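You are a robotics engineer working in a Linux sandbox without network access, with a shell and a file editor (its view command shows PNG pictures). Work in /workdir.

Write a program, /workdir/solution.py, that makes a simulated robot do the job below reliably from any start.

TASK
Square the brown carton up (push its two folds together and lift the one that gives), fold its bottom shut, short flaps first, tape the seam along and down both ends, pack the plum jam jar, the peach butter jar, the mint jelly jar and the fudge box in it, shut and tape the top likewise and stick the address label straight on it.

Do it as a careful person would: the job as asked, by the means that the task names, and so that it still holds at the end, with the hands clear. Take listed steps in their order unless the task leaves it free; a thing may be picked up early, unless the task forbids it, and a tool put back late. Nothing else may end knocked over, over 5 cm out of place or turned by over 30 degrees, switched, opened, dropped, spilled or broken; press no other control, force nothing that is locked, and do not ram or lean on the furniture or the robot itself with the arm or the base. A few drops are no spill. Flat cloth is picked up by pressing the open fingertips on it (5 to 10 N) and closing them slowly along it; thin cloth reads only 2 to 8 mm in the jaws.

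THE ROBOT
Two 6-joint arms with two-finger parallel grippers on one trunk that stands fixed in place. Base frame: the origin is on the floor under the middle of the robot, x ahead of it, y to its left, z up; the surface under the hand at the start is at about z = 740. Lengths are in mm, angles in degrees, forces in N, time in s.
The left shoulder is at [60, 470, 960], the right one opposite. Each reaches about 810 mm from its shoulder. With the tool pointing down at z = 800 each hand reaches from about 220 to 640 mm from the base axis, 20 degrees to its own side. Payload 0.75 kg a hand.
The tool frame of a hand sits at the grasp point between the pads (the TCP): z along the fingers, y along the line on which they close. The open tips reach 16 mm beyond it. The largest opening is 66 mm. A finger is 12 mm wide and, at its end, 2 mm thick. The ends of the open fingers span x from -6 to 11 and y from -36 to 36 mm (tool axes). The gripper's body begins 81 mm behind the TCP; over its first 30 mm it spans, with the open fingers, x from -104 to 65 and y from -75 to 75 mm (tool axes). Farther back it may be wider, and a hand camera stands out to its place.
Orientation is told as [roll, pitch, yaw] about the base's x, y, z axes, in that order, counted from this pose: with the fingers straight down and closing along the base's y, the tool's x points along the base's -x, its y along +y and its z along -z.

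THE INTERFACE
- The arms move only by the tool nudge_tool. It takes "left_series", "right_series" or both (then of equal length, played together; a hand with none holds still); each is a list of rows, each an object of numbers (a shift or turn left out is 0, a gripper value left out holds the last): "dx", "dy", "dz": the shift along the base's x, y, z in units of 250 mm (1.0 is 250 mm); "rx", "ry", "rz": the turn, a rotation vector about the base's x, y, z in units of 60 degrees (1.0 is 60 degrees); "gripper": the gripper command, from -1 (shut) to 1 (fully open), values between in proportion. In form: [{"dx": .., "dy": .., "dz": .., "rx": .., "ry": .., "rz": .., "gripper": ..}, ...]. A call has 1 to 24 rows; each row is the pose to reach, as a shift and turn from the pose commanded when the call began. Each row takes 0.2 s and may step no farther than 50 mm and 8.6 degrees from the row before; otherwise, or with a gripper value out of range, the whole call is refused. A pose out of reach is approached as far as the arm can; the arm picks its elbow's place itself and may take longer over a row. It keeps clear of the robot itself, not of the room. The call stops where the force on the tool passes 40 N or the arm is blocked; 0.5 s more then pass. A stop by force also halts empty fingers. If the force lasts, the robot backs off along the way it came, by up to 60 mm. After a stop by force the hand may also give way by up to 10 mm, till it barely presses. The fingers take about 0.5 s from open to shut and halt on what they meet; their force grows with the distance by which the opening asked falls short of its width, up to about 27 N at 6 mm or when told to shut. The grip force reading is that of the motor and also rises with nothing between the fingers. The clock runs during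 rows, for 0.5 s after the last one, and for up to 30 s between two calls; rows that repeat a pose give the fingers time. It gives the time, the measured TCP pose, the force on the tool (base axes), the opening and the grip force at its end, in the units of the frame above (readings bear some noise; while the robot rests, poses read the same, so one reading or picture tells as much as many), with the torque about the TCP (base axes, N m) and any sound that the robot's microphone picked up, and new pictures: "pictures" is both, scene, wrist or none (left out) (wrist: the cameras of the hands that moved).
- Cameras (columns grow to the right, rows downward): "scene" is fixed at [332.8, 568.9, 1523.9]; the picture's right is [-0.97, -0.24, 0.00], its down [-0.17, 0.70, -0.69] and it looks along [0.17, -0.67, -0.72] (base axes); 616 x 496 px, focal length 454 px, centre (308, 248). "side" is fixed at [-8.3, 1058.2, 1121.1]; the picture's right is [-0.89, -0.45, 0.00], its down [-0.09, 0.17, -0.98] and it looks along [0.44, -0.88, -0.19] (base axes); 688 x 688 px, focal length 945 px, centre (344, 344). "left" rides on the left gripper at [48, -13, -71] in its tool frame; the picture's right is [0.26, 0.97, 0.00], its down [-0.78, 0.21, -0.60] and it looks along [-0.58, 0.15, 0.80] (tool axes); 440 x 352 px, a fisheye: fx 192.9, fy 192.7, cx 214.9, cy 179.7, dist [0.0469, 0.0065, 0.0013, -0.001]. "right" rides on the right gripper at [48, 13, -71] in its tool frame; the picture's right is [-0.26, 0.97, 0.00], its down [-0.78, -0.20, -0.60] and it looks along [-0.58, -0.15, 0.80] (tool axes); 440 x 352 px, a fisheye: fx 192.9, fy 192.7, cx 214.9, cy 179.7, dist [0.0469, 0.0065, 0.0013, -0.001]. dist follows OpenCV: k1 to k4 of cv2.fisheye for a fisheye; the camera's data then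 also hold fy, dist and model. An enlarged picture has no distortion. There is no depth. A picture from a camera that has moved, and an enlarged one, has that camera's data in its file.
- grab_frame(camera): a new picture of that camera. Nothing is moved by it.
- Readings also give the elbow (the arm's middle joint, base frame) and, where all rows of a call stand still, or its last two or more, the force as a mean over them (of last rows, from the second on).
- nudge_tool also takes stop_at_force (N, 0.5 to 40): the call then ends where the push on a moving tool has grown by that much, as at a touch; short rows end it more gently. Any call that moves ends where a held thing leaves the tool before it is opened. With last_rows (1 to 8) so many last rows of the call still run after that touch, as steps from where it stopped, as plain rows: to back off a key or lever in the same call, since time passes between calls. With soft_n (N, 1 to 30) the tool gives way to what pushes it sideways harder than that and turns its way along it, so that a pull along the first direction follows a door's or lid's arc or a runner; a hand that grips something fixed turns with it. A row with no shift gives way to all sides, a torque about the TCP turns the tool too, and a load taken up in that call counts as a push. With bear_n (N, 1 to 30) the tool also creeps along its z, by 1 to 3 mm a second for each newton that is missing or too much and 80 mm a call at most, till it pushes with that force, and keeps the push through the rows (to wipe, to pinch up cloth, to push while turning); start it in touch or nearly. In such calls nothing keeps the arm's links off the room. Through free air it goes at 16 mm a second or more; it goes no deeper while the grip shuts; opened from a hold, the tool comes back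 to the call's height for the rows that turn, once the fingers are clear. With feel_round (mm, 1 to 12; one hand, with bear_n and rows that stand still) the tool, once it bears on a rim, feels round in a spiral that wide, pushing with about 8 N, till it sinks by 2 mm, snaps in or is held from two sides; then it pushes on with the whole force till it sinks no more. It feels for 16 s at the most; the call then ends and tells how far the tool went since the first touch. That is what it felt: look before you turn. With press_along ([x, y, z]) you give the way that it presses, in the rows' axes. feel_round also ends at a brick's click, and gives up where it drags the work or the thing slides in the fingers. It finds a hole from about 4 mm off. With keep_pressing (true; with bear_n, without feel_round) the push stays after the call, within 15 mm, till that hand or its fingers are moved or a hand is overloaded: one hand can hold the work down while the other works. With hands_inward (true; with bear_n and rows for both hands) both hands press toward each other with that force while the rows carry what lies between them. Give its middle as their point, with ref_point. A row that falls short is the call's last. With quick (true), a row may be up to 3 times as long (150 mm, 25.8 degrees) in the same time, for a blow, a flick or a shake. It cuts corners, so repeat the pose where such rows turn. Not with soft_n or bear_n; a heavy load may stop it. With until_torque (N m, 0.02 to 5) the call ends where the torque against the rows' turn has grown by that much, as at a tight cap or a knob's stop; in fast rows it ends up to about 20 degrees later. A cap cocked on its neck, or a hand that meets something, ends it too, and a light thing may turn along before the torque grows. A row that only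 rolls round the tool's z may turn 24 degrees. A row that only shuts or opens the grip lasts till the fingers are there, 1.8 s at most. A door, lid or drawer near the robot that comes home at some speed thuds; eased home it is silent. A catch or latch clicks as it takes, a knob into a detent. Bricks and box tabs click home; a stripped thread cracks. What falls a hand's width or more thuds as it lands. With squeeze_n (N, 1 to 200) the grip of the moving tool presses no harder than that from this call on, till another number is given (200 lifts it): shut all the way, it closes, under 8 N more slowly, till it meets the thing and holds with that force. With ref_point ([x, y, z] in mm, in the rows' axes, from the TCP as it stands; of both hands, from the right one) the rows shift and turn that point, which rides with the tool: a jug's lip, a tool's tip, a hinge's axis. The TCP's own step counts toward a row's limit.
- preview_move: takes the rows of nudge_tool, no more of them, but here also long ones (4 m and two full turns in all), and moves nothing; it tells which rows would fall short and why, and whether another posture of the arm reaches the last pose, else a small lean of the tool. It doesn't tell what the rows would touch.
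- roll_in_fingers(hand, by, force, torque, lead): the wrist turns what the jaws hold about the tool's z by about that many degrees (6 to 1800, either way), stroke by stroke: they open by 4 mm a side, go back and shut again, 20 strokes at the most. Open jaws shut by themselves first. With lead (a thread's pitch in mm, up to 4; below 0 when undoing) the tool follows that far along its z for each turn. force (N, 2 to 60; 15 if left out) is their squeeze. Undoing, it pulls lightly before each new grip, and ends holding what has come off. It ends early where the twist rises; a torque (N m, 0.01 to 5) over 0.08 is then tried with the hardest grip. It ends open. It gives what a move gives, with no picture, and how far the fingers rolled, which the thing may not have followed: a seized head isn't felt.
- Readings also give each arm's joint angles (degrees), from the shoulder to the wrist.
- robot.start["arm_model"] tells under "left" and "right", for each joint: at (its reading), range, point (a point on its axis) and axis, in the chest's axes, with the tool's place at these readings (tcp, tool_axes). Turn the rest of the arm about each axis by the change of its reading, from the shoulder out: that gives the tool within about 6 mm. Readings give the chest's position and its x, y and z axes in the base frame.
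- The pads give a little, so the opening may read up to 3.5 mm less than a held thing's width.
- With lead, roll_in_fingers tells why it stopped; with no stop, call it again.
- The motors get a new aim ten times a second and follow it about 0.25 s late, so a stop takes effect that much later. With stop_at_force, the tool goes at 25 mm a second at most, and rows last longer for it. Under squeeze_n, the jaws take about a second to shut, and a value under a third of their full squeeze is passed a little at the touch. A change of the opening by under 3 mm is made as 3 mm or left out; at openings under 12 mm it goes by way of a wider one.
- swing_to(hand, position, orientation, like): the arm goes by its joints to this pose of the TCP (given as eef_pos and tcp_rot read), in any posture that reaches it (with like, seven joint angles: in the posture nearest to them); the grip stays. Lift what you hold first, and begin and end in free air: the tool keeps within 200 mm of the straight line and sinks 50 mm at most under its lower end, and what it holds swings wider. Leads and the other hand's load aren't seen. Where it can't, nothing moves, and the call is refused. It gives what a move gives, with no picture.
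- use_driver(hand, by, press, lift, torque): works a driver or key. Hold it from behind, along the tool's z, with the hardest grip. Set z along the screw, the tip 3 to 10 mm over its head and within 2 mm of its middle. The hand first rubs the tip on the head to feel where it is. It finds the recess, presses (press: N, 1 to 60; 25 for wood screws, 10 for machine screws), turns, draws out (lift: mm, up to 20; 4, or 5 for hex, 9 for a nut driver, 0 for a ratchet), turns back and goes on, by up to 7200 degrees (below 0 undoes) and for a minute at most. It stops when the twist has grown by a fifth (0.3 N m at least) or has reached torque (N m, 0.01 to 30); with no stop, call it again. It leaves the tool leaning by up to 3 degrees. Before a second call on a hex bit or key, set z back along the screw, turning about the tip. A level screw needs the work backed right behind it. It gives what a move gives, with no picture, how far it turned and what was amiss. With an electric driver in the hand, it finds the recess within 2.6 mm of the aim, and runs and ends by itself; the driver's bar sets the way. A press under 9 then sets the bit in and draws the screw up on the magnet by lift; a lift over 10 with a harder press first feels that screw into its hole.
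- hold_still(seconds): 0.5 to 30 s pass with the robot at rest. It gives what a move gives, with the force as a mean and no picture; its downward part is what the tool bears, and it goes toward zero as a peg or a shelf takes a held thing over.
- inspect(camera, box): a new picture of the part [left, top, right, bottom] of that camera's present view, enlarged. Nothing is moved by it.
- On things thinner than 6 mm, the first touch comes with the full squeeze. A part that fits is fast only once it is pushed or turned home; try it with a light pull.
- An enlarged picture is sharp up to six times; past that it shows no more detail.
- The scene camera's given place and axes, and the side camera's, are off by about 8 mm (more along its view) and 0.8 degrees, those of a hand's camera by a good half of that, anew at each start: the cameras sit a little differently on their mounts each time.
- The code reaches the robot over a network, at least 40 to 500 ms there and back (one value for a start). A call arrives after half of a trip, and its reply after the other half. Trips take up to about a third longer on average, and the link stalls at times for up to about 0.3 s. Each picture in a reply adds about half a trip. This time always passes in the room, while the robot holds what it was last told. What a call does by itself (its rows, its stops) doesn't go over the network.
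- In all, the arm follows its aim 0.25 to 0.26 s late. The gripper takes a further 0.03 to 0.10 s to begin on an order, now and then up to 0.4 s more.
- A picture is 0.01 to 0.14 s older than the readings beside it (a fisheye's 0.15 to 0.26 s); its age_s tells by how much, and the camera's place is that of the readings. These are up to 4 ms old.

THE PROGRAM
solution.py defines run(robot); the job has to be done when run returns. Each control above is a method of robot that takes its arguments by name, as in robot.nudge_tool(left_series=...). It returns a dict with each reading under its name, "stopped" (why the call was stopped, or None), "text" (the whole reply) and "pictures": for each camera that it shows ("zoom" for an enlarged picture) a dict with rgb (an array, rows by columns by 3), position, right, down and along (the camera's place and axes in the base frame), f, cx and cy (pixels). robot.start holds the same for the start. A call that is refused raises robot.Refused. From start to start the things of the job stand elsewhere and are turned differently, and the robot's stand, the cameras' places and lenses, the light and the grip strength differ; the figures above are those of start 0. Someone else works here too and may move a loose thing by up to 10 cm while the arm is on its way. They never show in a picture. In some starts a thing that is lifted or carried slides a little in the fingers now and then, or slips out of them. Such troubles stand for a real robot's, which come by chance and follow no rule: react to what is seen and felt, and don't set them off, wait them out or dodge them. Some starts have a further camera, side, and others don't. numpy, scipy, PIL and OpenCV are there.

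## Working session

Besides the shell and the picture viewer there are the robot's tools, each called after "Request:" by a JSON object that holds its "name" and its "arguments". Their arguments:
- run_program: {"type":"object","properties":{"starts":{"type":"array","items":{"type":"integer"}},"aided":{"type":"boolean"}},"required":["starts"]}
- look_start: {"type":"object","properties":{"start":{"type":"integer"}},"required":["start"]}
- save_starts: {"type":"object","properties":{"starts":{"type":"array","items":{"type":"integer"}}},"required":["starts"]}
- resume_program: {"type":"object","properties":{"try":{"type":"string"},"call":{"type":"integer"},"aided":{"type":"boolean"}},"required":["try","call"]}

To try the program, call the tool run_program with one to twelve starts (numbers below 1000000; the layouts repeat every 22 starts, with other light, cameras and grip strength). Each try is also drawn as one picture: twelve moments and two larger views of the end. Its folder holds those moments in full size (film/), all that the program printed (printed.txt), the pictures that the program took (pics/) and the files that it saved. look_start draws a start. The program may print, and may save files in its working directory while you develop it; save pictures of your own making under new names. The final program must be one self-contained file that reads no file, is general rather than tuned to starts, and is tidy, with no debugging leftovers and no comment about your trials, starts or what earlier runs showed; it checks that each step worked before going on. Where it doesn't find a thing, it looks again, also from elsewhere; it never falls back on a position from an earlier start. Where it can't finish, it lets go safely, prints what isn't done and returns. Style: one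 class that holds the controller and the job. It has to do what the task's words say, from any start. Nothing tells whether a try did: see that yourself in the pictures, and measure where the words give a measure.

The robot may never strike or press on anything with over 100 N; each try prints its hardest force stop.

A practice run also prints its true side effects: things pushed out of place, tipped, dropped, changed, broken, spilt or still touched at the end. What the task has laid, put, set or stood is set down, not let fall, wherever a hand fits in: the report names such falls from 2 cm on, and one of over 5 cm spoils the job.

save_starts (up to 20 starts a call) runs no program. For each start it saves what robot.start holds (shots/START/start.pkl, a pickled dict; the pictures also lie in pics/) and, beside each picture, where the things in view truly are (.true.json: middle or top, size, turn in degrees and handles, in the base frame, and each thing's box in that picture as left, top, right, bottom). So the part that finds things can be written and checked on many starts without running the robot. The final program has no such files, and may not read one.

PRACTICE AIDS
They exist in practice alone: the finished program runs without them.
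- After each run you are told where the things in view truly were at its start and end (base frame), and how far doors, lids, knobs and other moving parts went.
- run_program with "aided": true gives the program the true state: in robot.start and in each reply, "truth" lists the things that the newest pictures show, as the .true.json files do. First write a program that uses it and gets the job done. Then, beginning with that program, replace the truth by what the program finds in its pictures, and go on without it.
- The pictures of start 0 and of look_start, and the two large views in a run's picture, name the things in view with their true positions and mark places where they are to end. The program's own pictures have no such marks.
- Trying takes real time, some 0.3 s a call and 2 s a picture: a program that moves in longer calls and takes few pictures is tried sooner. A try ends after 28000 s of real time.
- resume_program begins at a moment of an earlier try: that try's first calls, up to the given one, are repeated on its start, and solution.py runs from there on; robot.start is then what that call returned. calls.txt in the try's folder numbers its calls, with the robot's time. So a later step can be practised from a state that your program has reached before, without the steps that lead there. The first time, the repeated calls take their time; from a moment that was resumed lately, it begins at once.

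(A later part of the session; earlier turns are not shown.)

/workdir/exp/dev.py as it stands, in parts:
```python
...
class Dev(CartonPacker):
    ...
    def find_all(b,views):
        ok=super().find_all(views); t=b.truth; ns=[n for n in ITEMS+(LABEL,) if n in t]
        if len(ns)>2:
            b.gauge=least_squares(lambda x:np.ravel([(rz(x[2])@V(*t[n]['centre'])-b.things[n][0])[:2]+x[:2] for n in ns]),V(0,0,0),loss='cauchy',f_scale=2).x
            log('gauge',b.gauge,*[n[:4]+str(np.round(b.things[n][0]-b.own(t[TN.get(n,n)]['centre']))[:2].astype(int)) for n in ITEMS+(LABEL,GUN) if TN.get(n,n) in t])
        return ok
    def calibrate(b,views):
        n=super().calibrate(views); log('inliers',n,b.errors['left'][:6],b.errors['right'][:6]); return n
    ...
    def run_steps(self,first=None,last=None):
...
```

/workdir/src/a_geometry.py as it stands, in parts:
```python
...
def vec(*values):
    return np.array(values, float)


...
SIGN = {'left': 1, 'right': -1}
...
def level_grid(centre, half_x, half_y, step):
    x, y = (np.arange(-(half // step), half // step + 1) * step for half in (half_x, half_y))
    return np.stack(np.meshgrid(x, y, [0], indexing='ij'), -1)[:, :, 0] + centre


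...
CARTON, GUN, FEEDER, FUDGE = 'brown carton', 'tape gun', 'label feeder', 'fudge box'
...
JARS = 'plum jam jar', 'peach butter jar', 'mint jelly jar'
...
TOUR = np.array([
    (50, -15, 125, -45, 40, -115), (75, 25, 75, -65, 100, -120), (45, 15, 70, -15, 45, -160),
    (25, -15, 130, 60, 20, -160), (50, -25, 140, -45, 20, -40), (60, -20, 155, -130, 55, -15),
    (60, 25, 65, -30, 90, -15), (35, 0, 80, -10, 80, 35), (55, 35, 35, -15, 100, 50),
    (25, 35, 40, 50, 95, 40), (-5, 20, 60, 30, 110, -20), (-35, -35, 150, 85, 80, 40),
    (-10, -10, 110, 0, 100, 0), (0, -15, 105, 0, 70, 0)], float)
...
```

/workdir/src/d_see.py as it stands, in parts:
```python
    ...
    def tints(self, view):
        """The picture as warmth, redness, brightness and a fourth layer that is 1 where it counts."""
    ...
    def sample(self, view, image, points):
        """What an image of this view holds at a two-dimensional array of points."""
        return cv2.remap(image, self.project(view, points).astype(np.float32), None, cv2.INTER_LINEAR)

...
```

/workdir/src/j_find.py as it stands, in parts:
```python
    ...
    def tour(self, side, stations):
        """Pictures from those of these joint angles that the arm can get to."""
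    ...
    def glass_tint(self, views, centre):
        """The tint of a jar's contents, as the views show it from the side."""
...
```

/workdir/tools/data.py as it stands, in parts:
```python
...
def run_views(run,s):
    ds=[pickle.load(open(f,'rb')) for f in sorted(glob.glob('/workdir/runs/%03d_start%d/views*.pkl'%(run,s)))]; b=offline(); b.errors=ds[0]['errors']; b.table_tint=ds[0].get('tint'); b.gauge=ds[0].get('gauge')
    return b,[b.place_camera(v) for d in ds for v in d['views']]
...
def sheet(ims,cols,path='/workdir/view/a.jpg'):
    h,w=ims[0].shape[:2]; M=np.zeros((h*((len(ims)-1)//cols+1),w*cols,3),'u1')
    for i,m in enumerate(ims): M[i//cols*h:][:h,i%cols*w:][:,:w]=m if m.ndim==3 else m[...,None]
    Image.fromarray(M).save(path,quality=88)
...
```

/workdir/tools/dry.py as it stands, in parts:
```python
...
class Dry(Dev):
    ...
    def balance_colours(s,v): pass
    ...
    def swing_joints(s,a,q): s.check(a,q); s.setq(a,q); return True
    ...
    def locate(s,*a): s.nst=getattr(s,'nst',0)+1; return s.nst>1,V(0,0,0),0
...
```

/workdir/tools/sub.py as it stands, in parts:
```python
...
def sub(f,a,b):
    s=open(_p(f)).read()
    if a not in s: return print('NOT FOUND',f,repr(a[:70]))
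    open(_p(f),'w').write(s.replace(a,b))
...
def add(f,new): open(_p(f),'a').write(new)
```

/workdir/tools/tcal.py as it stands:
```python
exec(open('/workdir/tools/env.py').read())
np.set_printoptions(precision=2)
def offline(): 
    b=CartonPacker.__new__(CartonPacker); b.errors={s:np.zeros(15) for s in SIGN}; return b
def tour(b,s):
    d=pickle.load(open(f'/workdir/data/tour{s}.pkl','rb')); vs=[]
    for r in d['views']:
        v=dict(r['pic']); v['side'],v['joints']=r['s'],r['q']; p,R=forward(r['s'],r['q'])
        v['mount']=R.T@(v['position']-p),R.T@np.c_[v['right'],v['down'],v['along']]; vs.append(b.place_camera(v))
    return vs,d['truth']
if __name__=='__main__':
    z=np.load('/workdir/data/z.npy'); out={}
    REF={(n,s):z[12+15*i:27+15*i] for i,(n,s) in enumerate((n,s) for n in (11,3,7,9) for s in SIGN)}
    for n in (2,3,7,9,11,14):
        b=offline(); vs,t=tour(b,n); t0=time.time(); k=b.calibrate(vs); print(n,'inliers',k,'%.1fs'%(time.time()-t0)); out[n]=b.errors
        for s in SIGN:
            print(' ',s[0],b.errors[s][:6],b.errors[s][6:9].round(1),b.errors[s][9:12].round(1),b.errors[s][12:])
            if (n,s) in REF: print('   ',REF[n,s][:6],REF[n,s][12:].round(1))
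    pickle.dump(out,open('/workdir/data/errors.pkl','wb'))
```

```bash
cd /workdir && cat tools/env.py tools/data.py tools/sub.py; ./lg 84 50 survey | head -20; ls runs/084_start50 runs/084_start52; ls runs | tail -50 | tr '\n' ' '; du -sh runs; df -h . | tail -1
```

```text
import glob
exec(''.join(open(f).read() for f in sorted(glob.glob('/workdir/src/[a-y]_*.py')))+'\nST=None\n'+open('/workdir/exp/dev.py').read())
import sys; sys.path.insert(0,'/workdir/tools')
exec(open('/workdir/tools/tcal.py').read().split("if __name__")[0]); from summ import truth as shot_truth
from PIL import Image
def run_views(run,s):
    ds=[pickle.load(open(f,'rb')) for f in sorted(glob.glob('/workdir/runs/%03d_start%d/views*.pkl'%(run,s)))]; b=offline(); b.errors=ds[0]['errors']; b.table_tint=ds[0].get('tint'); b.gauge=ds[0].get('gauge')
    return b,[b.place_camera(v) for d in ds for v in d['views']]
def tours():
    E=pickle.load(open('/workdir/data/errors.pkl','rb'))
    for n in (2,3,14):
        b=offline(); b.errors=E[n]; vs,t=tour(b,n); yield n,b,vs,{**shot_truth(n),**t}
    for f in sorted(glob.glob('/workdir/runs/*/views.pkl')):
        r,s=f.split('/')[3].split('_start'); b,vs=run_views(int(r),int(s)); vs=[v for v in vs if v['by']=='survey'][:26]
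        if vs and int(s) not in tours.seen:
            tours.seen.add(int(s)); t=dict(shot_truth(int(s)%22)) if int(s)<22 else {}
            for v in vs: t.update(v['truth'])
            yield int(s),b,vs,t
tours.seen={2,3,14}
def sheet(ims,cols,path='/workdir/view/a.jpg'):
    h,w=ims[0].shape[:2]; M=np.zeros((h*((len(ims)-1)//cols+1),w*cols,3),'u1')
    for i,m in enumerate(ims): M[i//cols*h:][:h,i%cols*w:][:,:w]=m if m.ndim==3 else m[...,None]
    Image.fromarray(M).save(path,quality=88)
def draw(b,v,solids,col,im=None):
    im=v['rgb'].copy() if im is None else im
    for _,c in solids:
        n=len(c); prs=[(i,j) for i in range(n) for j in range(i) if (n==8 and bin(i^j).count('1')==1) or (n==4 and i^j!=3) or (n>8 and i-j==2)]
        for i,j in prs: cv2.polylines(im,[(b.project(v,np.linspace(c[i],c[j],9))*16).astype(np.int32)],False,col,1,cv2.LINE_AA,4)
    return im
def load(run,s):
    b,vs=run_views(run,s); b.table_tint={s:np.zeros(3) for s in SIGN}; b.balance_colours(vs[:26]); return b,vs
def _p(f): return '/workdir/'+(f if '/' in f else 'src/'+f)
def sub(f,a,b):
    s=open(_p(f)).read()
    if a not in s: return print('NOT FOUND',f,repr(a[:70]))
    open(_p(f),'w').write(s.replace(a,b))
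def cut(f,a,b,new):
    s=open(_p(f)).read(); i=s.find(a); j=s.find(b,i+1) if b else len(s)
    if i<0 or j<0:
        open('/tmp/lost.txt','a').write(new); return print('NOT FOUND (kept in /tmp/lost.txt)',f,repr(a[:50]),i,j)
    open(_p(f),'w').write(s[:i]+new+s[j:])
def add(f,new): open(_p(f),'a').write(new)
== survey 0
inliers 8932 [-2.1 -0.1 -0.1 4.9 1.6 -0.5] [-0. -0. -0.5 0.9 0.1 1.8]
! found brow 0.75 tape 0.72 addr 0.69 fudg 0.81 plum 0.37 peac 0.56 mint 0.58
gauge [-0.4 -0.2 0.3] plum[465 -233] peac[2 0] mint[0 0] fudg[-1 0] addr[-1 -1] tape[0 -1]
inliers 38167 [-2. -0. -0.1 4.8 1.6 -0.5] [0. -0.2 -0.5 0.9 0.1 1.8]
! found brow 0.79 tape 0.74 addr 0.70 fudg 0.81 plum 0.37 peac 0.55 mint 0.57
gauge [-0.3 0.3 0.2] plum[465 -234] peac[2 0] mint[0 0] fudg[0 0] addr[-1 0] tape[0 -1]
inliers 84084 [-2. -0.1 -0.1 4.8 1.6 -0.5] [0. -0.2 -0.5 0.9 0.1 1.8]
! found brow 0.78 tape 0.74 addr 0.68 fudg 0.81 plum 0.39 peac 0.56 mint 0.57
gauge [-0.3 0.3 0.2] plum[465 -233] peac[2 0] mint[0 0] fudg[0 0] addr[-1 0] tape[0 -1]
== lane 340
! seen peach butter jar 0.62 [0. -1. 0.] 0.0
err [2. -0.9]
! seen peach butter jar 0.5 [3. -1. 0.] 0
err [2. -0.9]
picked peach butter jar -30.0 0 | l e[1 1 -2] F[1 -1 -1] o51 | r e[2 1 8] F[0 0 0] o66
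! aside peach butter jar [600. 380. 740.]
down | l e[2 8 -2] F[1 0 1] o51 | r e[2 1 8] F[1 -1 1] o66
! seen mint jelly jar 0.52 [-1. -1. 0.] 0.0
err [-0.9 -0.8]
runs/084_start50:
calls.txt
film
film.png
log.txt
pics
printed.txt
solution.py
state.txt
views.pkl
views1.pkl
views2.pkl
views3.pkl
views4.pkl

runs/084_start52:
calls.txt
film
film.png
log.txt
pics
printed.txt
solution.py
state.txt
views.pkl
views1.pkl
065_start5 066_start0 066_start14 066_start2 066_start5 067_start2 068_start2 069_start2 070_start0 070_start14 070_start2 070_start5 071_start2 072_start2 073_start2 074_start2 075_start2 076_start2 077_start0 077_start14 077_start2 077_start5 077_start7 077_start9 078_start5 079_start0 079_start11 079_start12 079_start14 079_start3 079_start5 079_start7 079_start9 080_start1 080_start13 080_start5 081_start10 081_start11 081_start13 081_start14 081_start15 081_start18 081_start3 081_start6 082_start18 083_start14 084_start50 084_start52 084_start56 084_start62 1.7G	runs
/dev/vda        252G  3.3G   78G   5% /
```

```bash
cd /workdir && cat > /tmp/a.py <<'E'
exec(open('tools/env.py').read()); exec(open('tools/data.py').read())
b,vs=run_views(84,50); vs=[v for v in vs if v['step']=='survey'][:28]
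t={}
for v in vs: t.update(v['truth'])
for n,x in t.items():
    if not n.startswith(CARTON+' '): print(n,x['centre'],x.get('size'),x.get('yaw'))
ims=[]
for p in (vec(*t[JARS[0]]['centre'][:2],806),vec(745,215,806)):
    sc=sorted(vs,key=lambda v:-((b.sample(v,b.tints(v),p[None,None])[0,0,3]>.9)*(v['eye']-p)[2]/np.linalg.norm(v['eye']-p)**3))[:6]
    for v in sc:
        g=level_grid(p,100,100,1)[::-1,::-1]
        ims.append(b.sample(v,v['rgb'],g))
    print(b.glass_tint(vs,p), b.locate(JARS[0],vs,p,(9,9),[0]))
sheet(ims,6)
E
python3 /tmp/a.py
```

```text
brown carton [415.0, 132.0, 742.0] [200.0, 96.0, 4.0] -90.0
plum jam jar [279.0, 447.0, 773.0] [52.0, 52.0, 66.0] -25.0
peach butter jar [630.0, 157.0, 773.0] [52.0, 52.0, 66.0] 79.0
mint jelly jar [593.0, -56.0, 773.0] [52.0, 52.0, 66.0] 69.0
fudge box [501.0, -423.0, 760.0] [80.0, 45.0, 40.0] -166.0
address label [365.0, 430.0, 815.0] [76.0, 114.0, 0.0] -90.0
label feeder [391.0, 430.0, 777.0] [120.0, 118.0, 75.0] -90.0
red tape gun [439.0, -213.0, 769.0] [307.0, 125.0, 58.0] 6.0
[ 0.15  0.07 -0.65] (np.float32(0.36101836), array([274., 455., 806.]), 0)
[ 0.4   0.01 -0.66] (np.float32(0.49318954), array([742., 214., 806.]), 0)
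```

View /workdir/view/a.jpg

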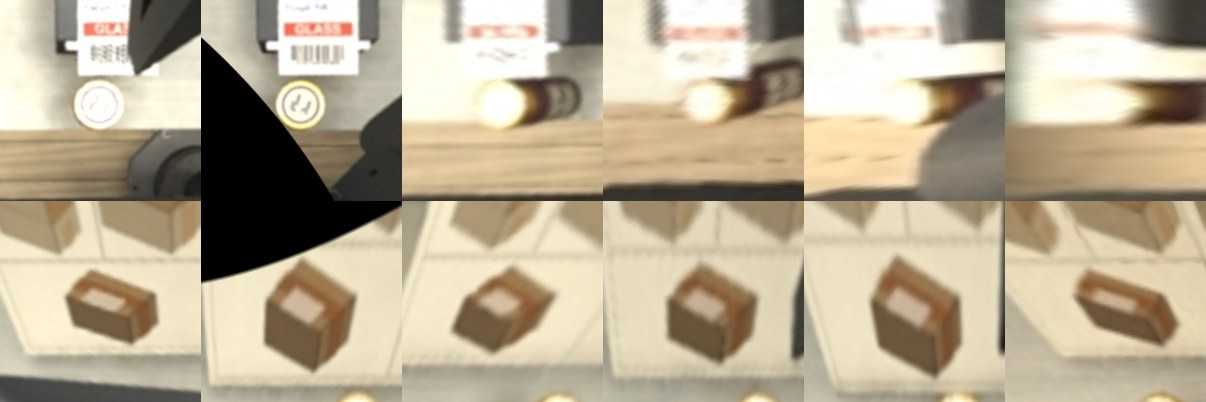

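```bash
cd /workdir && cp -r src old/src_run84 && python3 - <<'E'
exec(open('tools/sub.py').read())
add('exp/dev.py','')
open('exp/s1.py','w').write('''class S(Dev):
    def survey(b):
        views=[]
        for side in SIGN: b.swing_joints(side, TOUR[-1])
        for side in SIGN: views+=b.tour(side,TOUR)
        b.calibrate(views); b.balance_colours(views); b.find_all(views); return True
def run(robot): S(robot).run_steps('survey','survey')
''')
E
./mk exp/s1.py
```

```text
(no output)
```

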